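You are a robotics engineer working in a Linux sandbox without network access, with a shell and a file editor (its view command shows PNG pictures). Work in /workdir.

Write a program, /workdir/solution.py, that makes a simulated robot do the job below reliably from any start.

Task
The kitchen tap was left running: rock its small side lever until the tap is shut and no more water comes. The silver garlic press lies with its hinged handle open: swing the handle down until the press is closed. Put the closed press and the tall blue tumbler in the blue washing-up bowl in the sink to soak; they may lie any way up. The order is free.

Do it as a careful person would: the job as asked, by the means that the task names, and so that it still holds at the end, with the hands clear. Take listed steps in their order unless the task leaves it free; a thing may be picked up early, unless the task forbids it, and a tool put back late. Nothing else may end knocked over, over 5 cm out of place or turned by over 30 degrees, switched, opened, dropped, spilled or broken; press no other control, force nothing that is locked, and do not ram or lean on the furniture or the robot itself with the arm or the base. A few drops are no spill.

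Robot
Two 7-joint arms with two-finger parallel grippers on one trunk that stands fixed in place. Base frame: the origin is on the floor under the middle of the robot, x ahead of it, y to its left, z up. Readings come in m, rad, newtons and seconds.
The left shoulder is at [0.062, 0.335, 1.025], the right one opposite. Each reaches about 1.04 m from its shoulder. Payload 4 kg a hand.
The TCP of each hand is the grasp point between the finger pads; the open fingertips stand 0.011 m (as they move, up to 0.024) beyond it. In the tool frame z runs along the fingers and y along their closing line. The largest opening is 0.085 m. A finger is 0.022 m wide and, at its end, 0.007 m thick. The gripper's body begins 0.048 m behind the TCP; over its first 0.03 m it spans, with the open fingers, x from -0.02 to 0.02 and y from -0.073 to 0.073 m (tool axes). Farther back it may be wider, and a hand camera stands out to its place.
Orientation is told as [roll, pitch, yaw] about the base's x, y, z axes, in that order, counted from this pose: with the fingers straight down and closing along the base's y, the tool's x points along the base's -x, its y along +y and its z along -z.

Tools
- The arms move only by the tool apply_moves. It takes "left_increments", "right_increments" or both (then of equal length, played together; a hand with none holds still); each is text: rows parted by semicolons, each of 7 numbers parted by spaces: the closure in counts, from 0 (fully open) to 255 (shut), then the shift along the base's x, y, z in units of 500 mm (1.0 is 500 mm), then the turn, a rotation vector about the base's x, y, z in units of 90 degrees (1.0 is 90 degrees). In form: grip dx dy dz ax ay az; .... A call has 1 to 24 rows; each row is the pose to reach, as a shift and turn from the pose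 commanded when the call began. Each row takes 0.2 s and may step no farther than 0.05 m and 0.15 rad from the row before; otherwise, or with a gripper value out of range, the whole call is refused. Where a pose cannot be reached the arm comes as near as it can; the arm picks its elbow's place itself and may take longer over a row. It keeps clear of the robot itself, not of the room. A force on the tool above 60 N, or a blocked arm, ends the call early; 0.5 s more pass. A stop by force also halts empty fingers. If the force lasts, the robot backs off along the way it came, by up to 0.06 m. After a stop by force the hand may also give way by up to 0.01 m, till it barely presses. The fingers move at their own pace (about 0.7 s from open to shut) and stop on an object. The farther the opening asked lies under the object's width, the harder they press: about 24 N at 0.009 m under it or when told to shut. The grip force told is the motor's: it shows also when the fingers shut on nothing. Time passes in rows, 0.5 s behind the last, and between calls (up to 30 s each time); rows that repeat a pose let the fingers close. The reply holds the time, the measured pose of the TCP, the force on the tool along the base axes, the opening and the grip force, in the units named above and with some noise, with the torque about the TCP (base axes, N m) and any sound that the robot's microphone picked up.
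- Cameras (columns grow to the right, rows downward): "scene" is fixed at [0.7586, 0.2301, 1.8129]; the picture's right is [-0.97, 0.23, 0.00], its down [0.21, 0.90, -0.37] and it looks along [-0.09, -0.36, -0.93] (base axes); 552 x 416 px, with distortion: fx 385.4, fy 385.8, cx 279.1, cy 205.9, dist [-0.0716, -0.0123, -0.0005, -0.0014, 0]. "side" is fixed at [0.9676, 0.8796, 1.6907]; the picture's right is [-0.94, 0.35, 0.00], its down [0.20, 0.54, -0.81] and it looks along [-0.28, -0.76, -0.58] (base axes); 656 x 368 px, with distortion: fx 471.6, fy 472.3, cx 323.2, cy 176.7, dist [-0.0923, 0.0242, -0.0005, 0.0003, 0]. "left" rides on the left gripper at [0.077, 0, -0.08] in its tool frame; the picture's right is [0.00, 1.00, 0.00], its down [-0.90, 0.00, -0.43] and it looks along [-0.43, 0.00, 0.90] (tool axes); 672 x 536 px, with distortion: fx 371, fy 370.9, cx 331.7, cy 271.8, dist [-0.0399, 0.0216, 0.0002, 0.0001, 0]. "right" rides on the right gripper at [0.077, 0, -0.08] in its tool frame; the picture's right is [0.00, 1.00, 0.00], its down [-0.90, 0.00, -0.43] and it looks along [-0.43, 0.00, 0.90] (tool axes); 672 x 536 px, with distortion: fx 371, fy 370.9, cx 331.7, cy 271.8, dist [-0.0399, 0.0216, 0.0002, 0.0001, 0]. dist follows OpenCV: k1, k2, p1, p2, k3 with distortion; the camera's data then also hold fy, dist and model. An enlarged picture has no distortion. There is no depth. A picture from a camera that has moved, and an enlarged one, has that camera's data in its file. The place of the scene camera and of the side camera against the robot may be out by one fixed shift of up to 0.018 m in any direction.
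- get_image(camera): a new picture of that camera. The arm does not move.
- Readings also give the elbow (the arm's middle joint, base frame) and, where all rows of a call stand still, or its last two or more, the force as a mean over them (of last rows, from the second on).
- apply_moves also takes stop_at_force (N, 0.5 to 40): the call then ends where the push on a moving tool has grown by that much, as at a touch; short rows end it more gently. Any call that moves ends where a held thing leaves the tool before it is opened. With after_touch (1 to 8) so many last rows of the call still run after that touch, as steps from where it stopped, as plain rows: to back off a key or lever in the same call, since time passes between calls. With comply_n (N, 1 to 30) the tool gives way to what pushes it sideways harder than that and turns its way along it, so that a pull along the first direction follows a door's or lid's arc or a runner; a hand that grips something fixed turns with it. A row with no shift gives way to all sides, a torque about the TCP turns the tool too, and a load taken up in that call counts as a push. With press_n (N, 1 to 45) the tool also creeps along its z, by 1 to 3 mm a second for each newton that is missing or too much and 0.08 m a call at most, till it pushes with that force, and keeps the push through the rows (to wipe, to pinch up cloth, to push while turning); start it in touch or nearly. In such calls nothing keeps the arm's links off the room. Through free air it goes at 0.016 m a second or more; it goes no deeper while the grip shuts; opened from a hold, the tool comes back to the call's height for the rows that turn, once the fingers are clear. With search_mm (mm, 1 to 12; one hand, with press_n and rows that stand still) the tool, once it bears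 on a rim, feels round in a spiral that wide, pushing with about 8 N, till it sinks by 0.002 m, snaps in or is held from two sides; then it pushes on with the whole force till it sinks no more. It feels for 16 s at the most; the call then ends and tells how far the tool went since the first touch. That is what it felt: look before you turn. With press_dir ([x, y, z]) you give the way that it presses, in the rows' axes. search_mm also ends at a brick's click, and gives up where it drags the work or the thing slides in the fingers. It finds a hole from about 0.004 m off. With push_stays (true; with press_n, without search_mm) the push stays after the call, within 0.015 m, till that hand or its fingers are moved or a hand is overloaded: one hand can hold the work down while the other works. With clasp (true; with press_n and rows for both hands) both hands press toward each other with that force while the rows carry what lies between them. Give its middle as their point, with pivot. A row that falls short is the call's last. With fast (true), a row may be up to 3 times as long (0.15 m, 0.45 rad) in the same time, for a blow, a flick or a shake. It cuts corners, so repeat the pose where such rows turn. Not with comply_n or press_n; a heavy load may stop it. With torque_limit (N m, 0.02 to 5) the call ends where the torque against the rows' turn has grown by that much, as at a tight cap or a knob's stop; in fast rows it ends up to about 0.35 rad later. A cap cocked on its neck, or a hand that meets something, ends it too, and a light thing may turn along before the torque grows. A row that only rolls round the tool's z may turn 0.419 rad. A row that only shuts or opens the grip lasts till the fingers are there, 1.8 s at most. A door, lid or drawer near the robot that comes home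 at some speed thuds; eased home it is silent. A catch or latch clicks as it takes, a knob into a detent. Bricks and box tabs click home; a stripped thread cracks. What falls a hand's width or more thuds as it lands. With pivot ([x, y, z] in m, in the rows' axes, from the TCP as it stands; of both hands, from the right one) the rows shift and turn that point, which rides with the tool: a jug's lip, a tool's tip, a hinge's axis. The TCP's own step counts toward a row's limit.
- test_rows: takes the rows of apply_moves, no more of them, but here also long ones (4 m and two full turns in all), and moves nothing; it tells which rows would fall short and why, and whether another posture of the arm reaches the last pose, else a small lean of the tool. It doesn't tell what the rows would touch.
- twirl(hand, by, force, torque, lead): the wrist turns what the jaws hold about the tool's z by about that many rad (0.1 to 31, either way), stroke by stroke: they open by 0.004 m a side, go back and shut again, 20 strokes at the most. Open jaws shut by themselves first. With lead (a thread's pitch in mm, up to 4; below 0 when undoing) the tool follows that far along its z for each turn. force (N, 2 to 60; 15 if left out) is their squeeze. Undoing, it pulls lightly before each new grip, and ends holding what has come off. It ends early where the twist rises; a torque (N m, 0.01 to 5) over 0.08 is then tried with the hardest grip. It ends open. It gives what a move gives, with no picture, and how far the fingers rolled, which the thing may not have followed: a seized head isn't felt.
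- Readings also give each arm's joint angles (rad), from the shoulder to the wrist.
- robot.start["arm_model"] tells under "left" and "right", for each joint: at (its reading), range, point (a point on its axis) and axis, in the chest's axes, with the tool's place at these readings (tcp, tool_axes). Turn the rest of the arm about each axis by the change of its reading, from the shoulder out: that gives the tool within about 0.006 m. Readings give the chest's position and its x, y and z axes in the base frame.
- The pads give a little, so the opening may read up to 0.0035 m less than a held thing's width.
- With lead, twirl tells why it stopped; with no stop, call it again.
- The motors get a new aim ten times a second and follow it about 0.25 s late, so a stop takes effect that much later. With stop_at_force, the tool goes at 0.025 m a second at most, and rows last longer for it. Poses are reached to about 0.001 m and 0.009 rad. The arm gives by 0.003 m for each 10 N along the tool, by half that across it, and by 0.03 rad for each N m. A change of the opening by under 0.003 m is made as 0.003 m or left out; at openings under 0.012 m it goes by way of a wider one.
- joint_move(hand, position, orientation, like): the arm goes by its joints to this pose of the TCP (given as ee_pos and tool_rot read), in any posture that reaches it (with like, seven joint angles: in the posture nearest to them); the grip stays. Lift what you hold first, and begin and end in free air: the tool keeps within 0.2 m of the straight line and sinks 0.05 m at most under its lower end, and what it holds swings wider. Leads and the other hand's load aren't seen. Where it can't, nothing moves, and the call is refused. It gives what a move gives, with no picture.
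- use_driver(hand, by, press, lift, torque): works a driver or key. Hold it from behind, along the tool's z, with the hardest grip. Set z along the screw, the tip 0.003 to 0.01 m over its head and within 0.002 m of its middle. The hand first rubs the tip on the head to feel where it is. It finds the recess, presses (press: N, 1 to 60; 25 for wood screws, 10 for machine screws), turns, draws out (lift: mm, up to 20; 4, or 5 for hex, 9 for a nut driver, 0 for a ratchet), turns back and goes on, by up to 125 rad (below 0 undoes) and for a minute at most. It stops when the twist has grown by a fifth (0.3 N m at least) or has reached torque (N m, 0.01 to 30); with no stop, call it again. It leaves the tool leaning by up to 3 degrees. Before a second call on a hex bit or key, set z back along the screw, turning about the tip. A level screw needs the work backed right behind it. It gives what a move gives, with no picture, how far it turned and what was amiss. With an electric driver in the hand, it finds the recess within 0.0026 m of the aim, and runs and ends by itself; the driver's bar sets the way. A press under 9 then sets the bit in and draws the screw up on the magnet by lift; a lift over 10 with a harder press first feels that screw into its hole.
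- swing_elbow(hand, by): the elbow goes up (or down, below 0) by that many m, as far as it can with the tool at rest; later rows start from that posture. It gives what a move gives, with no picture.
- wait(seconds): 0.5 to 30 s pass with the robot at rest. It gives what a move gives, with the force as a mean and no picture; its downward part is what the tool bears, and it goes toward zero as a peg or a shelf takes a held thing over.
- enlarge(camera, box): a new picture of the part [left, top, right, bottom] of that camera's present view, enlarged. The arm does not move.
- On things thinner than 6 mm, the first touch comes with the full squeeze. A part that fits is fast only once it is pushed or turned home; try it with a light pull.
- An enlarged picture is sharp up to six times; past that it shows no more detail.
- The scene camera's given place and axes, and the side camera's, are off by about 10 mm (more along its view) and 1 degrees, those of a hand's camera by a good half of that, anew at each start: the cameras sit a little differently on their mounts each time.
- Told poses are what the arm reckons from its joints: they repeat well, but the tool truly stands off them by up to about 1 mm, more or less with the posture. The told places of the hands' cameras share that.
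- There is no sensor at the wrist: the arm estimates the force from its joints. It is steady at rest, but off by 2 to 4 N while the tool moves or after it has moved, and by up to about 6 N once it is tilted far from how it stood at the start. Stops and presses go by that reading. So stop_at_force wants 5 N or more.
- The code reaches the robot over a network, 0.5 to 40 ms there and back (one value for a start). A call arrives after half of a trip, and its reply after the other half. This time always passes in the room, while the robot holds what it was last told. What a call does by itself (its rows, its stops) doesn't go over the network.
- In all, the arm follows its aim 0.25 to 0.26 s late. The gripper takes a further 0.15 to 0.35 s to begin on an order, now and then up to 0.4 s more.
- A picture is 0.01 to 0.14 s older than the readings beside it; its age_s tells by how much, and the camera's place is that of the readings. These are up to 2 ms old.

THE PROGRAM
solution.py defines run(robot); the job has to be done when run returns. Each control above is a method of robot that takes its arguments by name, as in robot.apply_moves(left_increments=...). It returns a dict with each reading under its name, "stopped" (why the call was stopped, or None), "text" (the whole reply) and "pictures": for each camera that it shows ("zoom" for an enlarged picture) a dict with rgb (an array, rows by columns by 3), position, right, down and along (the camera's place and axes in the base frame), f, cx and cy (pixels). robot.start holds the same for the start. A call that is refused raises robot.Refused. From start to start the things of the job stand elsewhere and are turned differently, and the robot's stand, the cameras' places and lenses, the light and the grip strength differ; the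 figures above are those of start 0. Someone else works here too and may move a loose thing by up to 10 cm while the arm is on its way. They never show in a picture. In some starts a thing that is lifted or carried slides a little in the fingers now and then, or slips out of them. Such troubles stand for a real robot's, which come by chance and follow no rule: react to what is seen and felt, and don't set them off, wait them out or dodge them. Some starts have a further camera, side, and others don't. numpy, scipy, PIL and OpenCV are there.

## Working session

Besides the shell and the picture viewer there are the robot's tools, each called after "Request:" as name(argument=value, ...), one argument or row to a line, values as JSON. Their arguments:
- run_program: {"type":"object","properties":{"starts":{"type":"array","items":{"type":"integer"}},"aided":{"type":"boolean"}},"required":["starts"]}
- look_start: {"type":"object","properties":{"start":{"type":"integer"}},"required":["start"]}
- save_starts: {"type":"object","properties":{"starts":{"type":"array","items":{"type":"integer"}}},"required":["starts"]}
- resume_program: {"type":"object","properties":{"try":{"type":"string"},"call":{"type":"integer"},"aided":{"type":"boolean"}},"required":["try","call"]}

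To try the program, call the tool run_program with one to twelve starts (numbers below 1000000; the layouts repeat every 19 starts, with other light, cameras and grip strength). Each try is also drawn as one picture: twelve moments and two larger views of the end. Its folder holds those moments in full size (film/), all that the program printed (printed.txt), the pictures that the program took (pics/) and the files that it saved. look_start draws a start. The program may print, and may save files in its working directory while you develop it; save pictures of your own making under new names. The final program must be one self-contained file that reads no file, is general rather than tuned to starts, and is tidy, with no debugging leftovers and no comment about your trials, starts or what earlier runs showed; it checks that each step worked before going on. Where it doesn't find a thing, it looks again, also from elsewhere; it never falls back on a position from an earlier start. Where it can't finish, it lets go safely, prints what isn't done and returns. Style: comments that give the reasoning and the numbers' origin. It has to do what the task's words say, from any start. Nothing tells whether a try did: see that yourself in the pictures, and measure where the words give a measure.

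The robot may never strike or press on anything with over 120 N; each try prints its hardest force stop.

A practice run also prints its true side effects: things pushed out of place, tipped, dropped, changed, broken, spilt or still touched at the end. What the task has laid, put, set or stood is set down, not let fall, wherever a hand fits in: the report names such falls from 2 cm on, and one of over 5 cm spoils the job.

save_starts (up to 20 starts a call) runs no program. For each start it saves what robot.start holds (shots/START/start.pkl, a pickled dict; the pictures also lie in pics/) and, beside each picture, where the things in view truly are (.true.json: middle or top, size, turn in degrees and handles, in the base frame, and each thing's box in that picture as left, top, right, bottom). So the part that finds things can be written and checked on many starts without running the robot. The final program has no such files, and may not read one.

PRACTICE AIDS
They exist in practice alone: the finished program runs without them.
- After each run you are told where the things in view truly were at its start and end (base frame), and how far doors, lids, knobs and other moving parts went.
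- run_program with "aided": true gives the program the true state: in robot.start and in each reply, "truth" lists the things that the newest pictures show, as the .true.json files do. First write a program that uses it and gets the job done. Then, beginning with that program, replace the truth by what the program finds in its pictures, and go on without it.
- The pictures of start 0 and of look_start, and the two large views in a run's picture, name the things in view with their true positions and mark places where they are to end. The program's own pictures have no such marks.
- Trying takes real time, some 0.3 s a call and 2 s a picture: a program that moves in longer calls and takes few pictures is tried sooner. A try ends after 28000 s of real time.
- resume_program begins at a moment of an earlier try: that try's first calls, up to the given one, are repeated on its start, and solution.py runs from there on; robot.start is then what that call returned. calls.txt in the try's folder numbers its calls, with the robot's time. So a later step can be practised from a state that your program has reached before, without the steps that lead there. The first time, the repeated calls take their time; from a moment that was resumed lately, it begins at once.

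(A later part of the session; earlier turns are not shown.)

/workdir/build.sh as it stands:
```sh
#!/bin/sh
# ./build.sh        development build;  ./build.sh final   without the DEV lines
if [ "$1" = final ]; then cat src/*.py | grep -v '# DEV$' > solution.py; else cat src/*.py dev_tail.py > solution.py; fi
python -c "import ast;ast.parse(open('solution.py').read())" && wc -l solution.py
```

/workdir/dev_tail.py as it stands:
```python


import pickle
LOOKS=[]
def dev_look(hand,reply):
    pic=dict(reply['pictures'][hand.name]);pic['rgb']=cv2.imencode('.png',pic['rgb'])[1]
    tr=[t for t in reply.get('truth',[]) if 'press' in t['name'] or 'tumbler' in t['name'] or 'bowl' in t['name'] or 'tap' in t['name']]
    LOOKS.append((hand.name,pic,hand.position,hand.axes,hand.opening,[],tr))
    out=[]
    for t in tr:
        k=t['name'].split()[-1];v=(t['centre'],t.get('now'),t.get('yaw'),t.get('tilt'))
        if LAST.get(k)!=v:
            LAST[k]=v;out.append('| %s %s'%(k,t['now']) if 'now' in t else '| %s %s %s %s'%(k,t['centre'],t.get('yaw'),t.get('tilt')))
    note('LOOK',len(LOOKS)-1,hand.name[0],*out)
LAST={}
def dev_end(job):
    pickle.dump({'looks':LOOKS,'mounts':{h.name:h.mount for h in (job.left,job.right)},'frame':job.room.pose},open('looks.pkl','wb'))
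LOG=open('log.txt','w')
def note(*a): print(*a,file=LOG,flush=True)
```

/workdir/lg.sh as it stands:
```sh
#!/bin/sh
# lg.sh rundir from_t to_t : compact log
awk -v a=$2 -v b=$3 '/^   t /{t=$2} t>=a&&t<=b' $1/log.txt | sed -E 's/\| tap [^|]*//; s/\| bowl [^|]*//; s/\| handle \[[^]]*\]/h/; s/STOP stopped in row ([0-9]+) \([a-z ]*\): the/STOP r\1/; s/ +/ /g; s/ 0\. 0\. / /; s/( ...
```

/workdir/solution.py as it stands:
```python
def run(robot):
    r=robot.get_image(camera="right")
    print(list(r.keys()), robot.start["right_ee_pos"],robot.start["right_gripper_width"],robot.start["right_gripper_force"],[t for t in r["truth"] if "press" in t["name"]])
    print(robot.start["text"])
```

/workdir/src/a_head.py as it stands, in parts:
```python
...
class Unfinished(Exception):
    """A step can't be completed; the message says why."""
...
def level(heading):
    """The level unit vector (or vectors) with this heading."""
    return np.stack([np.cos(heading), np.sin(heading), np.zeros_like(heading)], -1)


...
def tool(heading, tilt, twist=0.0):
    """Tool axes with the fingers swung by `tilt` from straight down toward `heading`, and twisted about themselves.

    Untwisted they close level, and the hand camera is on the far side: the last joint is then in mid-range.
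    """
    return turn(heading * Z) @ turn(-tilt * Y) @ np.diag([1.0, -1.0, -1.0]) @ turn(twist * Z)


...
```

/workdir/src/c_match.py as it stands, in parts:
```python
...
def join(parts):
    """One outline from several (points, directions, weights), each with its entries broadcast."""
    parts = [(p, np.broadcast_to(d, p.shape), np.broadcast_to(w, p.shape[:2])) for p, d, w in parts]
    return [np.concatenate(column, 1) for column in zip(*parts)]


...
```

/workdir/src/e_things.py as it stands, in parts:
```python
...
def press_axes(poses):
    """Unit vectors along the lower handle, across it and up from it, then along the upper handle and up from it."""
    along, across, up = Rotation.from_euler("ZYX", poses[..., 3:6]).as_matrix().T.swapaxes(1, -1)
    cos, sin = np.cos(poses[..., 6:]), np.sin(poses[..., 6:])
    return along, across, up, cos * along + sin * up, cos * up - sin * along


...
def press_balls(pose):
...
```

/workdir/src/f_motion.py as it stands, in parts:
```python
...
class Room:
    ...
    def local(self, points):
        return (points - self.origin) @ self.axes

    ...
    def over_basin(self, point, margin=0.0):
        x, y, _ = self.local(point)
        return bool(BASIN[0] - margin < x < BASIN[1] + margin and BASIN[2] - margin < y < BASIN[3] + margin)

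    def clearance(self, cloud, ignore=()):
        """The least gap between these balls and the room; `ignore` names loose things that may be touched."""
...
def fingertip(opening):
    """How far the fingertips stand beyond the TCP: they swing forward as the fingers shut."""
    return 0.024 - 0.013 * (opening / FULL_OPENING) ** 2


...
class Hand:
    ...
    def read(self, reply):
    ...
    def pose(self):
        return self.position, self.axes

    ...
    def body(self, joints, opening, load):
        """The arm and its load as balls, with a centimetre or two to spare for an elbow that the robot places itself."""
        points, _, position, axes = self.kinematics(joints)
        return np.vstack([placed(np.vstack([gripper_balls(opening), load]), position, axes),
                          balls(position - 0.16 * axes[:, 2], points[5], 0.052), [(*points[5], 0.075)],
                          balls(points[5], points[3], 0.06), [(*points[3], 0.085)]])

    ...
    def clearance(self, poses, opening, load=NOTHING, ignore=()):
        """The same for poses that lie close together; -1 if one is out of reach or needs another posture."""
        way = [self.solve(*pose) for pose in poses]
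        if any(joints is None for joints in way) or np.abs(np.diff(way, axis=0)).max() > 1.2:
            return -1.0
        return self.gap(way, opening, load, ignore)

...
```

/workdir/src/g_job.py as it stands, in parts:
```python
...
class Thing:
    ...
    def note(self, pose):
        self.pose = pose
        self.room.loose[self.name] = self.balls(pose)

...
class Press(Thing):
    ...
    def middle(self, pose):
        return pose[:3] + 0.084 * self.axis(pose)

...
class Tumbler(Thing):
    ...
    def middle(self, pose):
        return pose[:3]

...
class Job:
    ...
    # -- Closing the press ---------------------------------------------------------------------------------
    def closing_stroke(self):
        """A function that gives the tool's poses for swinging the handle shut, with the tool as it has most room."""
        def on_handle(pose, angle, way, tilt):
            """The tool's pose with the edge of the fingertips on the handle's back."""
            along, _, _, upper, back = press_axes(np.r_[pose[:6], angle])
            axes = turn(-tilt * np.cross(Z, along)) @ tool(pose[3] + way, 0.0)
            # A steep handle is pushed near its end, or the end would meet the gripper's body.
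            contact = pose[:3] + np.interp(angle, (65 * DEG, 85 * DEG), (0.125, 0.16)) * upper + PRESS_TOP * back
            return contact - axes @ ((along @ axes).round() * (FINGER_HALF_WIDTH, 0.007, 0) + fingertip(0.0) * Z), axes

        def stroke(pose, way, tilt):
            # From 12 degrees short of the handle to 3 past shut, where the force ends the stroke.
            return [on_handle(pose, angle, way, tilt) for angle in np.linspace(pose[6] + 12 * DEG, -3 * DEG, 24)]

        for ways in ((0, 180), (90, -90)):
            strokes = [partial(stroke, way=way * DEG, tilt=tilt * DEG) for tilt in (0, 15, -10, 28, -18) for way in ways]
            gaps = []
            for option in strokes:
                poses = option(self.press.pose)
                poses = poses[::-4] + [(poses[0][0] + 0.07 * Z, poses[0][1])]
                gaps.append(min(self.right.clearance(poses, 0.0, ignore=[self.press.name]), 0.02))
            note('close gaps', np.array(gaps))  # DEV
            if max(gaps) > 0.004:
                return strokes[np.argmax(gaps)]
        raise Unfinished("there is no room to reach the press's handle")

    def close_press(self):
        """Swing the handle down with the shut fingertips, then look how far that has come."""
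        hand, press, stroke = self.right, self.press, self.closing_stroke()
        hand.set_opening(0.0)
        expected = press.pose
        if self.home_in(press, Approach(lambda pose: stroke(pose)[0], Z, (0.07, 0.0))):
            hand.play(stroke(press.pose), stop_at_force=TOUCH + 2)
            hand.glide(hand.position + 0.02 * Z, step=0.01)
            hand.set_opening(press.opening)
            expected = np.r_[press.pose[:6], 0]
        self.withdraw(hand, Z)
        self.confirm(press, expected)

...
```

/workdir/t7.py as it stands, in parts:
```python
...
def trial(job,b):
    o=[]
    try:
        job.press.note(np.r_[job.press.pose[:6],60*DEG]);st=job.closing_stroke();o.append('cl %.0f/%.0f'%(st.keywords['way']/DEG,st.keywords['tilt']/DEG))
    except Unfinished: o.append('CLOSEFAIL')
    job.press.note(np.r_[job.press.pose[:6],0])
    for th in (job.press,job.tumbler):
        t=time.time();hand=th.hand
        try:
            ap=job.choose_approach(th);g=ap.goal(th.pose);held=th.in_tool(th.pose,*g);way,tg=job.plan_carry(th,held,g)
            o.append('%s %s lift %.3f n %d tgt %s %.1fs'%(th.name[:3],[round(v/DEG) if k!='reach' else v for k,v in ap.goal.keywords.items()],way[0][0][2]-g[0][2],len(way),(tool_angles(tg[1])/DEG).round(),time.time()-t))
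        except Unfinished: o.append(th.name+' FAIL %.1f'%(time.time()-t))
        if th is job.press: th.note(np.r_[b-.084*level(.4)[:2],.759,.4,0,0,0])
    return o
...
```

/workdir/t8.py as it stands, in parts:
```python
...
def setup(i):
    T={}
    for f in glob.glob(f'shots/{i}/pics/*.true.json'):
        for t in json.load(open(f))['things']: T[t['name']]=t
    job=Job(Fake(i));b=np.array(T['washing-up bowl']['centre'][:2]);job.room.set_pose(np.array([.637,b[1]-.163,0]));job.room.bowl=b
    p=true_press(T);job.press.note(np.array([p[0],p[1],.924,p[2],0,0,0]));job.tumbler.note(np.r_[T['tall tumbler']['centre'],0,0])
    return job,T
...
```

```bash
cd /workdir && python - <<'EOF'
s=open('src/g_job.py').read()
a=s.index("    def closing_stroke");b=s.index("    def close_press")
s=s[:a]+'''    def closing_stroke(self):
        """A function that gives the tool's poses for swinging the handle shut, with the tool where it has room."""
        hand, press = self.right, self.press

        def on_handle(pose, angle, axes):
            """The tool's pose with the shut fingertips, 22 by 14 mm, on the handle's back."""
            _, _, _, upper, back = press_axes(np.r_[pose[:6], angle])
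            # A steep handle is pushed near its end, or the end would meet the gripper's body.
            contact = pose[:3] + np.interp(angle, (65 * DEG, 85 * DEG), (0.125, 0.16)) * upper + PRESS_TOP * back
            edge = np.clip(-2 * back @ axes, -1, 1) * (FINGER_HALF_WIDTH, 0.007, 0)
            return contact - axes @ (edge + fingertip(0.0) * Z), axes

        def stroke(pose, heading, tilt):
            # From 12 degrees short of the handle to 3 past shut, where the force ends the stroke.
            angles = np.linspace(pose[6] + 12 * DEG, -3 * DEG, 24)
            return [on_handle(pose, angle, tool(pose[3] + heading, tilt * DEG)) for angle in angles]

        def gap(option):
            poses = stroke(press.pose, *option)
            way_in = [(poses[0][0] + up * Z, poses[0][1]) for up in (0.06, 0.06, 0.0)]
            return min(hand.clearance(way_in, 0.0), hand.clearance(poses[::4] + poses[-2:-1], 0.0, ignore=[press.name]), 0.012)

        # Best is a tool that leans only in the handle's own plane, and so can't push the press sideways.
        in_plane = [(heading, tilt) for tilt in (0, 15, -10, 28) for heading in (0, np.pi)]
        any_way = [(self.room.heading - press.pose[3] + heading * DEG, tilt)
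                   for tilt in (10, 20, 30) for heading in (0, -30, 30, -60, 60, -90, 90)]
        best = max(in_plane + any_way, key=gap)
        note('close option', best, gap(best))  # DEV
        if gap(best) < 0.002:
            raise Unfinished("there is no room to reach the press's handle")
        return partial(stroke, heading=best[0], tilt=best[1])

'''+s[b:]
s=s.replace("Z, (0.07, 0.0))):","Z, (0.06, 0.0))):")
open('src/g_job.py','w').write(s)
s=open('t7.py').read()
s=s.replace("(st.keywords['way']/DEG,st.keywords['tilt']/DEG)","(st.keywords['heading']/DEG,st.keywords['tilt'])")
open('t7.py','w').write(s)
EOF
python t7.py $(seq 0 18) | cut -d'|' -f1 | tr '\n' ';'
cat > t10.py <<'EOF'
from t7 import *
rng=np.random.default_rng(int(sys.argv[1]));n=0;bad=0;t0=time.time()
while n<int(sys.argv[2]):
    i=rng.integers(19);job,T=setup(i);room=job.room
    p=job.press.pose.copy();m=job.press.middle(p)+rng.uniform(.04,.1)*level(rng.uniform(0,7));p[3]+=rng.uniform(-.6,.6);p[:3]=m-.084*level(p[3])
    L=room.local(press_balls(p)[:,:3])
    if L[:,0].min()<-.155 or L[:,1].min()<-.318 or any(room.over_basin(b[:3]) for b in press_balls(p)): continue
    room.loose={};b=press_balls(p);b[:,2]+=.03
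    if room.clearance(b)<.004: continue
    while 1:
        q=job.tumbler.pose.copy();q[:3]+=rng.uniform(.04,.1)*level(rng.uniform(0,7));l=room.local(q[:3])
        if -.135<l[0]<-.03: break
    job.press.note(p);job.tumbler.note(q);n+=1
    o=trial(job,room.bowl);s=' | '.join(o)
    if 'FAIL' in s or 'lift 0.1' in s or 'lift 0.2' in s: bad+='FAIL' in s;print(i,'ky %.1f'%room.pose[1],room.local(m)[:2].round(2),round(p[3]/DEG),l[:2].round(2),s[:150])
print(n,bad,time.time()-t0)
EOF
(python t10.py 1 80 > /tmp/a.txt &  python t10.py 2 80 > /tmp/b.txt; wait); cat /tmp/a.txt /tmp/b.txt
```

```text
0 [1, 1] cl 0/0 ;1 [1, 1] cl 0/0 ;2 [1, 1] cl 0/-10 ;3 [1, 1] cl 0/0 ;4 [1, 1] cl 0/0 ;5 [1, 1] cl 180/15 ;6 [1, 1] cl 0/-10 ;7 [1, 1] cl 0/0 ;8 [1, 1] cl 0/0 ;9 [1, 1] cl 0/0 ;10 [1, 1] cl 0/0 ;11 [1, 1] cl 180/0 ;12 [1, 1] cl 135/10 ;13 [1, 1] cl 180/0 ;14 [1, 1] cl 0/0 ;15 [1, 1] cl 0/0 ;16 [1, 1] cl 0/0 ;17 [1, 1] cl 180/0 ;18 [1, 1] cl 86/10 ;80 0 50.12338423728943
6 ky -0.2 [ 0.04 -0.22] 76 [-0.05  0.67] cl -76/20 | garlic press FAIL 0.1 | tum [-60, 82] lift 0.021 n 12 tgt [ -29.   28. -105.] 0.2s
5 ky -0.1 [-0.01 -0.27] 200 [-0.06  0.41] cl -230/10 | garlic press FAIL 1.4 | tum [-67, 82] lift 0.021 n 10 tgt [ -22.   28. -105.] 0.2s
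80 2 49.02525353431702
```

```bash
cd /workdir && ./build.sh && cat > sm.sh <<'EOF'
#!/bin/sh
# summary of runs: sm.sh dirs...
for d in "$@"; do echo "== $d $(cat $d/printed.txt | tail -3 | cut -c1-200)"; grep -E "FOUND|STOP|set down|FAIL|refus|SLID|sound|heard" $d/log.txt | sed -E 's/\[[^]]*\] \[[^]]*\] STOP stopped in row ([0-9]+) \([a-z ]*\): the/STOP r\1/; s/ +/ /g; s/ 0\. 0\. / /; s/force on the tool changed.*/force/' | cut -c1-110; done
EOF
chmod +x sm.sh
```

```text
1415 solution.py
```

Request:
run_program(
  starts=[2,6],
  aided=true,
)

```text
start 2: the program ran to its end; ended at 294 s after 158 calls; force stops 0; side effects: garlic press was dropped, not set down; garlic press was let fall 7 cm into its place; picture: runs/016_start2/film.png
truly, at the start (base frame, m): kitchen tap middle [0.948, -0.201, 0.965], turned to 14.0 degrees (shut 0.0, open 40.0); garlic press handle middle [0.551, -0.496, 0.988], turned to 59.9 degrees (shut 0.0, open 115.0); garlic press middle [0.586, -0.457, 0.916], turned 138.0 degrees; washing-up bowl middle [0.785, -0.035, 0.798], turned 180.0 degrees; tall tumbler middle [0.526, 0.313, 1.003], turned -28.0 degrees
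truly, at the end (base frame, m): kitchen tap middle [0.942, -0.201, 0.958], turned to -0.0 degrees (shut 0.0, open 40.0); garlic press handle middle [0.783, -0.034, 0.764], turned to -0.0 degrees (shut 0.0, open 115.0); garlic press middle [0.771, -0.041, 0.751], turned -61.0 degrees; washing-up bowl middle [0.781, -0.037, 0.798], turned 179.0 degrees; tall tumbler middle [0.789, -0.034, 0.801], turned 164.0 degrees; floral tea towel middle [0.585, -0.622, 1.213], its own corners [[0.584, -0.635, 1.485], [0.655, -0.652, 1.194], [0.596, -0.624, 0.989], [0.491, -0.656, 1.106]], 11% lying open; small pot holder middle [0.576, -0.644, 1.361], its own corners [[0.575, -0.645, 1.424], [0.522, -0.629, 1.361], [0.577, -0.641, 1.301], [0.631, -0.642, 1.363]], 34% lying open; mug middle [0.717, 0.38, 0.952], turned 140.0 degrees
truly, parts that move: kitchen tap turns from 0 (shut) to 40 (open) degrees: 14 at the start, -0 to 14 on the way, -0 at the end; garlic press handle turns from 0 (shut) to 115 (open) degrees: 59.9 at the start, -0 to 59.9 on the way, -0 at the end; hand soap bottle pump slides from 0 (shut) to 14 (open) mm: -0 at the start, -0 to -0 on the way, -0 at the end; dish soap bottle pump slides from 0 (shut) to 14 (open) mm: -0 at the start, -0 to -0 on the way, -0 at the end

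start 6: the program ran to its end; ended at 186 s after 97 calls; force stops 0; side effects: garlic press was let fall 4 cm into its place; picture: runs/016_start6/film.png
truly, at the start (base frame, m): kitchen tap middle [0.948, -0.201, 0.965], turned to 14.0 degrees (shut 0.0, open 40.0); garlic press handle middle [0.6, -0.471, 0.988], turned to 59.9 degrees (shut 0.0, open 115.0); garlic press middle [0.597, -0.418, 0.916], turned -176.0 degrees; washing-up bowl middle [0.785, -0.035, 0.798], turned 180.0 degrees; tall tumbler middle [0.516, 0.442, 1.003], turned 132.0 degrees; floral tea towel middle [0.585, -0.622, 1.213], its own corners [[0.584, -0.635, 1.485], [0.655, -0.652, 1.194], [0.596, -0.624, 0.989], [0.491, -0.656, 1.106]], 11% lying open; small pot holder middle [0.576, -0.644, 1.361], its own corners [[0.575, -0.645, 1.424], [0.522, -0.629, 1.361], [0.577, -0.641, 1.301], [0.631, -0.642, 1.363]], 34% lying open; sponge middle [0.798, -0.482, 1.008]; magnetic list board middle [0.43, -0.802, 1.21], turned -90.0 degrees; marker pen middle [0.427, -0.802, 1.239], turned -90.0 degrees
truly, at the end (base frame, m): kitchen tap middle [0.942, -0.201, 0.958], turned to -0.0 degrees (shut 0.0, open 40.0); garlic press handle middle [0.658, -0.384, 0.929], turned to -0.0 degrees (shut 0.0, open 115.0); garlic press middle [0.655, -0.371, 0.916], turned -167.0 degrees; washing-up bowl middle [0.785, -0.035, 0.798], turned 180.0 degrees; tall tumbler middle [0.516, 0.442, 1.003], turned 132.0 degrees; sponge middle [0.798, -0.482, 1.008]; dish paste tub middle [0.825, -0.393, 0.965], turned 180.0 degrees; soap block middle [0.8, -0.467, 0.949], turned 180.0 degrees; sponge basket middle [0.815, -0.425, 0.938], turned 180.0 degrees; hand soap bottle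 pump middle [0.881, -0.303, 1.103], slid to -0.0 (shut 0.0, open 0.014); hand soap bottle middle [0.895, -0.303, 0.99], turned -90.0 degrees; floral tea towel middle [0.585, -0.622, 1.213], its own corners [[0.584, -0.635, 1.485], [0.655, -0.652, 1.194], [0.596, -0.624, 0.989], [0.491, -0.656, 1.106]], 11% lying open; dish soap bottle middle [0.968, -0.428, 1.077], turned -90.0 degrees; dish brush middle [0.998, -0.338, 1.04], turned 180.0 degrees; brush pot middle [0.998, -0.338, 0.958], turned 180.0 degrees; dish soap bottle pump middle [0.954, -0.428, 1.278], slid to -0.0 (shut 0.0, open 0.014)
truly, parts that move: kitchen tap turns from 0 (shut) to 40 (open) degrees: 14 at the start, -0 to 14 on the way, -0 at the end; garlic press handle turns from 0 (shut) to 115 (open) degrees: 59.9 at the start, -0 to 59.9 on the way, -0 at the end; hand soap bottle pump slides from 0 (shut) to 14 (open) mm: -0 at the start, -0 to -0 on the way, -0 at the end; dish soap bottle pump slides from 0 (shut) to 14 (open) mm: -0 at the start, -0 to -0 on the way, -0 at the end
Not done: the garlic press could not be brought into the bowl
```

```bash
cd /workdir && ./lg.sh runs/016_start2 95 225 | sed -E 's/\] \[[^]]*\]/]/' | cut -c1-110 | head -120
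```

```text
 t 95.7 [ 0.6149 -0.4235 0.9814] w 0.0448 [-0. -3. 1.] 
 t 97.3 [ 0.615 -0.4236 1.0615] w 0.0448 [-0. -5. 1.] 
LOOK 10 r | handle -0.0
fit press [ 0.5297 -0.521 0.924 0.8404 -0.0986] 75 0.75
 t 98.4 [ 0.6148 -0.4236 1.0612] w 0.0448 [-0. -4. 1.] 
 t 108.2 [ 0.5802 -0.4653 1.0424] w 0.0448 [ 2. -1. 3.] 
LOOK 11 r
fit press [ 0.5366 -0.5111 0.924 0.8486 -0.0972] 80 0.8
 t 109.4 [ 0.5862 -0.4544 1.043 ] w 0.0448 [ 0. -2. 3.] 
 t 112.7 [ 0.5856 -0.4547 0.9729] w 0.0448 [-0. -2. 2.] 
LOOK 12 r
fit press [ 0.5305 -0.5188 0.924 0.8607 -0.1679] 65 0.82
 t 113.7 [ 0.5798 -0.462 0.9728] w 0.0448 [-0. -2. 2.] 
 t 115.8 [ 0.5796 -0.4616 0.9334] w 0.0448 [ 1. -0. 4.] 
LOOK 13 r
fit press [ 0.5306 -0.5172 0.924 0.8472 -0.1454] 38 0.61
 t 117.4 [ 0.5796 -0.4619 0.9334] w 0.0180 [-0. -2. 1.] 
LOOK 14 r | handle -0.0 | press [0.585, -0.456, 0.916] 139.0 0
held [-9.4198 -0.3947 18.4679] 32 0.42
 t 119.3 [ 0.5795 -0.4621 0.9598] w 0.0180 [ 1. -2. 1.] 
LOOK 15 r | handle -0.0 | press [0.585, -0.456, 0.942] 139.0 0
held [-1.1561 -0.0062 0.8982] 32 0.66
SLID 0.0106
 t 120.7 [ 0.5794 -0.4614 0.9434] w 0.0180 [ 2. -1. 2.] 
 t 122.2 [ 0.5794 -0.4617 0.9437] w 0.0452 [-0. -1. 4.] 
 t 123.9 [ 0.579 -0.4615 1.0241] w 0.0452 [ 0. -4. 1.] 
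LOOK 16 r | handle -0.0 | press [0.584, -0.456, 0.916] 144.0 0
fit press [ 0.5347 -0.5225 0.924 0.9359 -0.0522] 75 0.91
 t 125.0 [ 0.5791 -0.4616 1.0236] w 0.0452 [-0. -4. 2.] 
 t 125.9 [ 0.5794 -0.4618 1.0428] w 0.0452 [-0. -2. 3.] 
LOOK 17 r
fit press [ 0.5344 -0.5227 0.924 0.9343 -0.0163] 85 0.95
 t 129.3 [ 0.5792 -0.4624 0.9729] w 0.0452 [ 0. -2. 3.] 
LOOK 18 r
fit press [ 0.5342 -0.5222 0.924 0.9321 -0.0092] 53 0.79
 t 131.6 [ 0.5786 -0.4627 0.9332] w 0.0452 [ 1. -1. 4.] 
LOOK 19 r
fit press [ 0.5355 -0.5215 0.924 0.9339 -0.0218] 37 0.66
 t 133.4 [ 0.5787 -0.4627 0.9329] w 0.0180 [-0. -2. 4.] 
LOOK 20 r | handle -0.0 | press [0.583, -0.456, 0.916] 143.0 0
held [-12.1914 2.8076 28.0691] 40 0.56
SLID 0.074
 t 137.9 [ 0.5784 -0.4624 1.0243] w 0.0180 [-1. -1. 1.] 
LOOK 21 r | handle -0.0 | press [0.583, -0.456, 1.007] 143.0 0
held [19.1253 -0.3556 18.4878] 56 0.34
 t 141.1 [ 0.5767 -0.4005 1.0241] w 0.0180 [-1. -1. 2.] 
LOOK 22 r | handle -0.0 | press [0.578, -0.392, 1.007] 168.0 0
held [ 3.5053 -0.1668 13.4382] 45 0.28
 t 144.2 [ 0.5728 -0.3396 1.0242] w 0.0180 [ 1. -2. 1.] 
LOOK 23 r | handle -0.0 | press [0.571, -0.331, 1.007] -167.0 0
held [ 0.1657 -0.2221 19.9267] 55 0.34
 t 147.4 [ 0.5703 -0.278 1.0241] w 0.0180 [ 0. -1. 0.] 
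LOOK 24 r | handle -0.0 | press [0.565, -0.271, 1.007] -142.0 0
held [-2.249 -0.3185 -4.4195] 53 0.35
 t 150.7 [ 0.5681 -0.2164 1.0239] w 0.0180 [0. 1. 1.] 
LOOK 25 r | handle -0.0 | press [0.56, -0.213, 1.007] -118.0 0
held [27.4205 0.5727 10.8268] 55 0.36
 t 153.8 [ 0.566 -0.155 1.0246] w 0.0180 [ 1. -1. 0.] 
LOOK 26 r | handle -0.0 | press [0.557, -0.155, 1.007] -93.0 0
held [39.789 -0.7442 14.4815] 52 0.38
 t 157.1 [ 0.5624 -0.0926 1.0237] w 0.0180 [-0. -1. -1.] 
LOOK 27 r | handle -0.0 | press [0.554, -0.096, 1.006] -68.0 0
held [11.9493 -0.9866 3.3482] 45 0.27
 t 161.9 [ 0.6604 -0.0678 1.0238] w 0.0180 [-2. -2. -1.] 
LOOK 28 r | handle 0.0 | press [0.652, -0.072, 1.007] -68.0 0
held [ 8.8719 -1.1622 -11.4628] 52 0.33
 t 166.8 [ 0.7571 -0.0424 1.0242] w 0.0180 [ 1. -1. -0.] 
LOOK 29 r | handle 0.0 | press [0.749, -0.047, 1.007] -67.0 0
held [ -0.3129 -0.0105 -17.2147] 38 0.55
SLID 0.027
 t 174.9 [ 0.7589 -0.0424 0.8558] w 0.0180 [ 1. -0. -0.] STOP r19 force on the tool changed by as much a
 t 176.2 [ 0.7577 -0.0423 0.8559] w 0.0452 [ 1. -2. 1.] 
 t 177.9 [ 0.7265 -0.0564 0.9287] w 0.0452 [ -1.] 
 t 178.8 [ 0.7267 -0.0549 0.9665] w 0.0452 [ 1. -1. 1.] 
LOOK 30 r | handle -0.0 | press [0.771, -0.041, 0.751] -61.0 0 
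fit press [ 0.8393 -0.0016 0.759 -2.6284 0.0876] 50 0.55
close option (np.float64(3.676795598796998), 10) 0.01133872243019074
 t 180.6 [ 0.7271 -0.0554 0.9663] w 0.0000 [ 1. -1. 2.] 
 t 184.3 [ 0.7432 -0.0556 0.8919] w 0.0000 [ 1. -0. -0.] 
LOOK 31 r
fit press [ 0.8462 0.0011 0.759 -2.6405 0.0502] 51 0.53
 t 185.2 [ 0.7459 -0.0529 0.8879] w 0.0000 [-1. -1. 1.] 
 t 188.1 [ 0.7464 -0.0525 0.8281] w 0.0000 [-1. -1. 1.] 
LOOK 32 r
fit press [ 0.847 0.0005 0.759 -2.642 -0.0138] 55 0.75
 t 189.2 [ 0.7443 -0.0549 0.8198] w 0.0000 [2. 0. 2.] 
 t 194.7 [ 0.7378 -0.06 0.7967] w 0.0000 [ 1. -1. 3.] STOP r24 force on the tool changed by as much as 
 t 195.8 [ 0.7375 -0.0603 0.817 ] w 0.0000 [2. 0. 2.] 
 t 197.3 [ 0.7377 -0.0603 0.8166] w 0.0444 [ 1. -1. 3.] 
 t 199.0 [ 0.7374 -0.0604 0.8963] w 0.0444 [ 1. -1. 3.] 
 t 200.9 [ 0.737 -0.061 0.9667] w 0.0444 [-2. -0. 2.] 
LOOK 33 r
fit press [ 0.8452 0.0019 0.759 -2.6224 -0.0258] 80 0.69
 t 204.5 [ 0.6258 -0.1057 1.0365] w 0.0444 [ 2. -1. 2.] 
 t 209.2 [ 0.5281 -0.2675 1.1602] w 0.0444 [ 2. 1. -1.] 
 t 210.1 [0.4305 0.4199 1.2401] w 0.0852 [ 0. -1. -2.] 
 t 217.4 [0.4786 0.4221 1.0197] w 0.0852 [-3. -1. -2.] 
LOOK 34 l
fit tumbler [0.5241 0.3157 1.003 ] 125 0.82 0.99
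 t 220.2 [0.5012 0.3699 1.0117] w 0.0852 [-2. 0. -2.] 
LOOK 35 l
fit tumbler [0.5238 0.3161 1.003 ] 95 0.77 0.99
 t 223.2 [0.5238 0.3163 1.0026] w 0.0852 [-2. -0. -2.] 
LOOK 36 l
fit tumbler [0.5234 0.3164 1.003 ] 55 0.75 0.84
```

```bash
cd /workdir && ls && wc -l src/*.py && cat src/a_head.py src/b_view.py src/c_match.py
```

```text
base.py
build.sh
d2.py
dev.py
dev_tail.py
dump.py
exp_tail.py
fix0_left.npy
fix0_right.npy
lg.sh
lk.py
m1.py
mont.py
mounts
pics
runs
shots
show.py
sm.sh
solution.py
src
start0
sv.py
t1.py
t10.py
t2.py
t3.py
t4.py
t5.py
t6.py
t7.py
t8.py
t9.py
t_cal.py
t_geo.py
t_geo2.py
tail_survey.py
view
  120 src/a_head.py
  130 src/b_view.py
  101 src/c_match.py
   62 src/d_find.py
  203 src/e_things.py
  286 src/f_motion.py
  494 src/g_job.py
 1396 total
"""Shut the kitchen tap, close the garlic press, and put the press and the tumbler in the washing-up bowl.

Outline
  1. The start pictures tell roughly where the sink is. Each hand camera then calibrates its own mount on
     the speckled worktop, and the edges of the sink fix the kitchen's place to about a millimetre.
  2. Every thing is found by laying a model of its outline over the edges in the pictures.
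  3. The tap comes first, so that nothing has to pass through running water; then the press, because the
     tall tumbler would stand in the gripper's way in the bowl; then the tumbler.
  4. Loose things may be moved or may slip. So each approach is made in stages with a look at each, every
     contact is made under a force stop, and a step that has gone wrong starts again from a fresh search.

Lengths are in metres, angles in radians and forces in newtons.
"""
import itertools
from collections import namedtuple
from functools import cached_property, partial

import cv2
import numpy as np
from scipy.optimize import least_squares
from scipy.spatial.transform import Rotation

np.set_printoptions(precision=4, suppress=True, linewidth=200)  # DEV
def note(*a): print(*a)  # DEV
X, Y, Z = np.eye(3)
DEG = np.pi / 180

# ---------------------------------------------------------------------------------------------------------
# The kitchen and the things in it, as measured in calibrated hand-camera pictures.
# The kitchen frame has its origin on the floor under the near right corner of the sink's basin; x runs
# toward the wall, y along the worktop to the left. Where that frame lies is found anew in every run.
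# ---------------------------------------------------------------------------------------------------------
WORKTOP_Z = 0.903
SINK_Z = 0.906                                  # the steel plate round the basin
BASIN_Z = 0.733
BASIN = (0.0, 0.294, 0.0, 0.463)                # x from, x to, y from, y to
PLATE = (-0.037, 0.373, -0.077, 1.07)
WORKTOP = (-0.161, 0.42, -0.323, 1.6)
TAP_PIVOT = np.array([0.338, 0.006, 0.938])     # the lever turns about the kitchen's y through this point
LEVER_LENGTH, LEVER_RADIUS = 0.078, 0.008       # the length is taken square to the pivot's axis
LEVER_SPLAY = -0.245                            # the rod also leans to the right, by this much per length
LEVER_SHUT = 31.5 * DEG                         # its slope when shut; it opens upward, by 40 degrees at most
NOZZLE = np.array([0.236, 0.185, 1.112])

BOWL_RIM_Z, BOWL_FLOOR_Z = 0.864, 0.738
BOWL_RIM_R, BOWL_MOUTH_R, BOWL_FLOOR_R = 0.139, 0.131, 0.100
TUMBLER_HEIGHT, TUMBLER_RIM_R, TUMBLER_MIDDLE_R, TUMBLER_FOOT_R = 0.200, 0.035, 0.032, 0.029

# The press in its own frame: origin at the hinge, x along the lower handle, z up when it lies on its feet.
PRESS_LENGTH = 0.173
PRESS_HINGE_Z = 0.021                           # above what it lies on
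PRESS_TOP = 0.012                               # the back of the upper handle, from the line through the hinge
PRESS_LOWER_Z = 0.011                           # the middle of the lower handle, likewise
PRESS_CUP_X, PRESS_CUP_Z, PRESS_CUP_R = 0.024, 0.0135, 0.018
HANDLE_WIDTH, HANDLE_THICKNESS = 0.017, 0.008


class Unfinished(Exception):
    """A step can't be completed; the message says why."""


# ---------------------------------------------------------------------------------------------------------
# Geometry
# ---------------------------------------------------------------------------------------------------------
def unit(v):
    return v / np.maximum(np.linalg.norm(v, axis=-1, keepdims=True), 1e-9)


def dot(a, b):
    return (a * b).sum(-1, keepdims=True)


def turn(rotvec):
    """The matrix of a rotation vector."""
    return cv2.Rodrigues(np.asarray(rotvec, float))[0]


def rotvec(matrix):
    return Rotation.from_matrix(matrix).as_rotvec()


def level(heading):
    """The level unit vector (or vectors) with this heading."""
    return np.stack([np.cos(heading), np.sin(heading), np.zeros_like(heading)], -1)


def heading_of(v):
    return np.arctan2(v[1], v[0])


def spaced(a, b, gap):
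    """Points from a to b, at most `gap` apart."""
    a, b = np.asarray(a, float), np.asarray(b, float)
    return np.linspace(a, b, int(np.ceil(np.linalg.norm(b - a) / gap)) + 1)


def balls(a, b, radius):
    """A rod as overlapping balls, rows of (x, y, z, radius)."""
    centres = spaced(a, b, radius * 0.8)
    return np.c_[centres, np.full(len(centres), radius)]


def placed(cloud, position, axes):
    """Balls given in a frame of their own, in the base frame."""
    return np.c_[position + cloud[:, :3] @ axes.T, cloud[:, 3]]


def tool(heading, tilt, twist=0.0):
    """Tool axes with the fingers swung by `tilt` from straight down toward `heading`, and twisted about themselves.

    Untwisted they close level, and the hand camera is on the far side: the last joint is then in mid-range.
    """
    return turn(heading * Z) @ turn(-tilt * Y) @ np.diag([1.0, -1.0, -1.0]) @ turn(twist * Z)


def tool_angles(axes):
    """The heading, tilt and twist of these tool axes."""
    return np.array([heading_of(axes[:, 2]), np.arccos(-axes[2, 2]), np.arctan2(-axes[2, 1], axes[2, 0])])


# ---------------------------------------------------------------------------------------------------------
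# Pictures
# ---------------------------------------------------------------------------------------------------------
def edge_field(rgb, seen):
    """Per pixel, the direction of the edge there as (cos, sin) of twice its angle, shrunk to 0 where flat.

    Only direction counts, not contrast or its sign: that holds in any light, and for a silver thing that
    is now lighter and now darker than the speckles behind it. On speckles alone it averages to zero.
    """
    image = cv2.GaussianBlur(np.sqrt(rgb.astype(np.float32) + 4), (0, 0), 0.9)
    gx, gy = cv2.Sobel(image, -1, 1, 0), cv2.Sobel(image, -1, 0, 1)
    xx, yy, xy = (gx * gx).sum(2), (gy * gy).sum(2), (gx * gy).sum(2)
    energy = xx + yy
    grain = np.percentile(energy[seen], 25) if seen.any() else 0.0
    # Mixing in the surroundings' energy makes the field peak on the edge itself rather than on its flanks.
    scale = seen / (0.8 * energy + 0.2 * cv2.GaussianBlur(energy, (0, 0), 2.5) + 3 * grain + 0.3)
    return np.dstack([(yy - xx) * scale, -2 * xy * scale]).astype(np.float32)


class View:
    """A picture with its camera. `hidden` holds clouds of points (the own fingers) that block the view."""

    def __init__(self, picture, mount=np.zeros(6), hidden=()):
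        self.rgb = picture["rgb"]
        self.focal = np.array([picture["f"], picture.get("fy", picture["f"])])
        self.centre = np.array([picture["cx"], picture["cy"]])
        self.dist = np.array(picture.get("dist", np.zeros(5)), float)
        self.told_position = np.array(picture["position"], float)
        self.told_axes = Rotation.from_matrix(np.c_[picture["right"], picture["down"], picture["along"]]).as_matrix()
        self.hidden = hidden
        self.remount(mount)

    def remount(self, mount):
        """Apply a correction of the camera's mount: a shift and a rotation vector, in the camera's axes."""
        self.position = self.told_position + self.told_axes @ mount[:3]
        self.axes = self.told_axes @ turn(mount[3:])

    def pixels(self, points):
        local = (points - self.position) @ self.axes
        depth = np.maximum(local[..., 2], 1e-3)
        x, y = local[..., 0] / depth, local[..., 1] / depth
        r2 = np.minimum(x * x + y * y, 1.6)     # beyond the picture's corners the polynomial would fold back
        k1, k2, p1, p2, k3 = self.dist
        gain = 1 + r2 * (k1 + r2 * (k2 + r2 * k3)) + 2 * (p1 * np.clip(y, -2, 2) + p2 * np.clip(x, -2, 2))
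        return np.stack([x * gain + p2 * r2, y * gain + p1 * r2], -1) * self.focal + self.centre

    def sample(self, image, pixels):
        """Values of `image` at an array of rows of pixels; zero outside it."""
        return cv2.remap(image, np.clip(pixels, -9, 9999).astype(np.float32), None, cv2.INTER_LINEAR)

    @cached_property
    def seen(self):
        mask = np.ones(self.rgb.shape[:2], np.uint8)
        for cloud in self.hidden:
            cv2.fillConvexPoly(mask, cv2.convexHull(np.clip(self.pixels(cloud), -4e3, 4e3).astype(np.int32)), 0)
        return cv2.erode(mask, np.ones((7, 7), np.uint8), borderValue=0) > 0

    @cached_property
    def edges(self):
        return np.dstack([edge_field(self.rgb, self.seen), self.seen.astype(np.float32)])

    def from_above(self, grid):
        """The picture redrawn on a grid of points, and which of them it shows."""
        pixels = self.pixels(grid)
        return self.sample(self.rgb, pixels), self.sample(self.seen.astype(np.float32), pixels) > 0.99

    def share(self, test, points):
        """How many of the points show a colour that passes `test`, and how many are in sight."""
        pixels = self.pixels(points)[None]
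        shown = self.sample(self.seen.astype(np.float32), pixels)[0] > 0.99
        return test(*(self.sample(self.rgb, pixels)[0, shown].T + 1.0)).sum(), shown.sum()


def plane_grid(area, z, step):
    """Points of a level plane; rows run along y and columns along x, so that no mirroring comes in."""
    x, y = np.meshgrid(np.arange(area[0], area[1], step), np.arange(area[2], area[3], step))
    return np.dstack([x, y, np.full_like(x, z)])


def calibrate(views, area):
    """The correction of a hand camera's mount under which all views agree on the worktop's speckles.

    The told mount is off by up to about a centimetre, more than the fingers clear the tumbler by.
    Returns None if the views share too little or still disagree.
    """
    step = 0.001                                # about one pixel of the hand camera at survey height
    grid = plane_grid(area, WORKTOP_Z, step)
    sift, features = cv2.SIFT_create(6000, contrastThreshold=0.03), []
    for view in views:
        rgb, seen = view.from_above(grid)
        grey = np.log(rgb.mean(2) + 8).astype(np.float32)
        grey = np.clip(128 + 200 * (grey - cv2.GaussianBlur(grey, (0, 0), 10)), 0, 255).astype(np.uint8)
        keys, codes = sift.detectAndCompute(grey, cv2.erode(seen.astype(np.uint8), np.ones((9, 9), np.uint8)))
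        if len(keys) > 30:
            # OpenCV's SIFT reports its points a quarter of a pixel too far right and down.
            points = grid[0, 0] + step * np.array([(k.pt[0] - 0.25, k.pt[1] - 0.25, 0) for k in keys])
            features.append((view, points, codes))

    pairs = []
    for (a, points_a, codes_a), (b, points_b, codes_b) in itertools.combinations(features, 2):
        matches = [(m.queryIdx, m.trainIdx) for m, n in cv2.BFMatcher().knnMatch(codes_a, codes_b, k=2)
                   if m.distance < 0.75 * n.distance
                   and np.linalg.norm(points_a[m.queryIdx] - points_b[m.trainIdx]) < 0.06]
        if len(matches) < 30:
            continue
        on_a, on_b = points_a[[m[0] for m in matches]], points_b[[m[1] for m in matches]]
        # Only points that truly lie in the worktop's plane share one homography.
        good = cv2.findHomography(on_a[:, :2] / step, on_b[:, :2] / step, cv2.RANSAC, 0.8)[1].ravel() > 0
        if good.sum() >= 30:
            pairs.append([(view, (on[good] - view.position) @ view.axes) for view, on in ((a, on_a), (b, on_b))])
    if len(pairs) < 3:
        return None

    def misses(mount):
        """Per pair of views, how far apart their rays meet the worktop, weighted so that pairs count alike."""
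        result = []
        for pair in pairs:
            hits = []
            for view, rays in pair:
                view.remount(mount)
                rays = rays @ view.axes.T
                hits.append(view.position + rays * (WORKTOP_Z - view.position[2]) / rays[:, 2:])
            result.append((hits[0] - hits[1]).ravel() / np.sqrt(len(rays) * len(pairs)))
        return np.concatenate(result)

    # The faint pull toward zero only settles directions that the views leave open.
    mount = least_squares(lambda m: np.r_[misses(m), 0.004 * m], np.zeros(6), x_scale=0.001).x
    return mount if np.linalg.norm(misses(mount)) < 0.0015 else None


# ---------------------------------------------------------------------------------------------------------
# Matching outlines to pictures
# An outline is a function of (poses, eye): for each of n poses, seen from the point `eye`, it gives m points
# on the thing's edges (n, m, 3), the edges' directions there (n, m, 3) and weights (n, m).
# ---------------------------------------------------------------------------------------------------------
def join(parts):
    """One outline from several (points, directions, weights), each with its entries broadcast."""
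    parts = [(p, np.broadcast_to(d, p.shape), np.broadcast_to(w, p.shape[:2])) for p, d, w in parts]
    return [np.concatenate(column, 1) for column in zip(*parts)]


def line(a, b, count, weight=1.0):
    """A straight edge; a and b are (n, 3)."""
    share = ((np.arange(count) + 0.5) / count)[:, None]
    return a[:, None] + share * (b - a)[:, None], unit(b - a)[:, None], weight


def circle(centre, axis, radius, count, weight=1.0):
    first = unit(np.cross(axis, [0.3, 0.5, 0.1]))[..., None, :]
    second = np.cross(np.asarray(axis)[..., None, :], first)
    angle = np.linspace(0, 2 * np.pi, count, endpoint=False)[:, None]
    return (centre[:, None] + radius * (first * np.cos(angle) + second * np.sin(angle)),
            second * np.cos(angle) - first * np.sin(angle), weight)


def flanks(a, b, radius_a, radius_b, eye, count, weight=1.0):
    """The two sides of a round rod or slim cone from a to b, as seen from `eye`."""
    axis = unit(b - a)
    toward = eye - a - axis * ((eye - a) * axis).sum(1, keepdims=True)
    lean = np.minimum(radius_a / np.linalg.norm(toward, axis=1, keepdims=True), 1.0)
    normals = [unit(toward) * lean + side * np.cross(axis, unit(toward)) * np.sqrt(1 - lean ** 2) for side in (1, -1)]
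    return [line(a + radius_a * n, b + radius_b * n, count, weight) for n in normals]


def agreement(outline, poses, views):
    """Per pose: the summed agreement of its outline with the views' edges, and the weight that is in sight."""
    total, sight = np.zeros(len(poses)), np.zeros(len(poses))
    for view in views:
        points, directions, weights = outline(poses, view.position)
        pixels = view.pixels(points)
        run = unit(view.pixels(points + 0.001 * directions) - pixels)
        field = view.sample(view.edges, pixels)
        along = field[..., 0] * (run[..., 0] ** 2 - run[..., 1] ** 2) + field[..., 1] * 2 * run[..., 0] * run[..., 1]
        # A negative weight marks a place where an edge would speak against the pose; lack of one proves nothing.
        total += (weights * np.where(weights < 0, np.maximum(along, 0), along)).sum(1)
        sight += (np.maximum(weights, 0) * field[..., 2]).sum(1)
    return total, sight


def refine(outline, views, pose, spread, rounds=10, batch=120):
    """Climb from `pose` to the best fit nearby (cross-entropy search). Gives the pose, its sum and its mean."""
    random = np.random.default_rng(0)
    best, spread = np.array(pose, float), np.array(spread, float)
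    for _ in range(rounds):
        poses = best + spread * random.standard_normal((batch, len(best))) * random.random((batch, 1)) * 1.7
        poses[0] = best
        total, sight = agreement(outline, poses, views)
        order = np.argsort(-total)
        best = poses[order[0]]
        spread = 0.5 * spread + 0.5 * np.sqrt(np.mean((poses[order[:batch // 10]] - best) ** 2, 0))
    return best, total[order[0]], total[order[0]] / max(sight[order[0]], 1.0)


def best_of(outline, poses, views):
    """Of the poses that aren't None, the one that agrees best; None if there is none."""
    poses = np.array([pose for pose in poses if pose is not None])
    return poses[agreement(outline, poses, views)[0].argmax()] if len(poses) else None


def sweep(view, figure, z, area, headings, step, count):
    """The best places (score, x, y, heading) of a flat figure at height z, all over `area`.

    The figure is an outline about the origin. Seen from above it looks the same everywhere, so one
    correlation per heading tries all places.
    """
    points, directions, weights = (part[0] for part in figure)
    reach = int(np.linalg.norm(points, axis=1).max() / step) + 2
    grid = plane_grid(np.array(area) + reach * step * np.array([-1, 1, -1, 1]), z, step)
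    field = edge_field(*view.from_above(grid))
    best, best_heading = np.full(grid.shape[:2], -1.0, np.float32), np.zeros(grid.shape[:2])
    for heading in headings:
        spin = turn(heading * Z)
        column, row = (np.round(points @ spin.T / step).astype(int)[:, :2] + reach).T
        angle = 2 * heading_of((directions @ spin.T).T)
        score = 0
        for channel, part in enumerate((np.cos(angle), np.sin(angle))):
            kernel = np.zeros((2 * reach + 1, 2 * reach + 1), np.float32)
            np.add.at(kernel, (row, column), weights * part / weights[weights > 0].sum())
            score = score + cv2.filter2D(field[..., channel], -1, kernel, borderType=cv2.BORDER_CONSTANT)
        best_heading[score > best] = heading
        best = np.maximum(best, score)
    best, best_heading, grid = (a[reach:-reach, reach:-reach] for a in (best, best_heading, grid))
    found, apart = [], int(0.012 / step)
    for _ in range(count):
        row, column = np.unravel_index(best.argmax(), best.shape)
        if best[row, column] > 0.1:
            found.append((best[row, column], *grid[row, column, :2], best_heading[row, column]))
        best[max(row - apart, 0):row + apart + 1, max(column - apart, 0):column + apart + 1] = -1
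    return found
```

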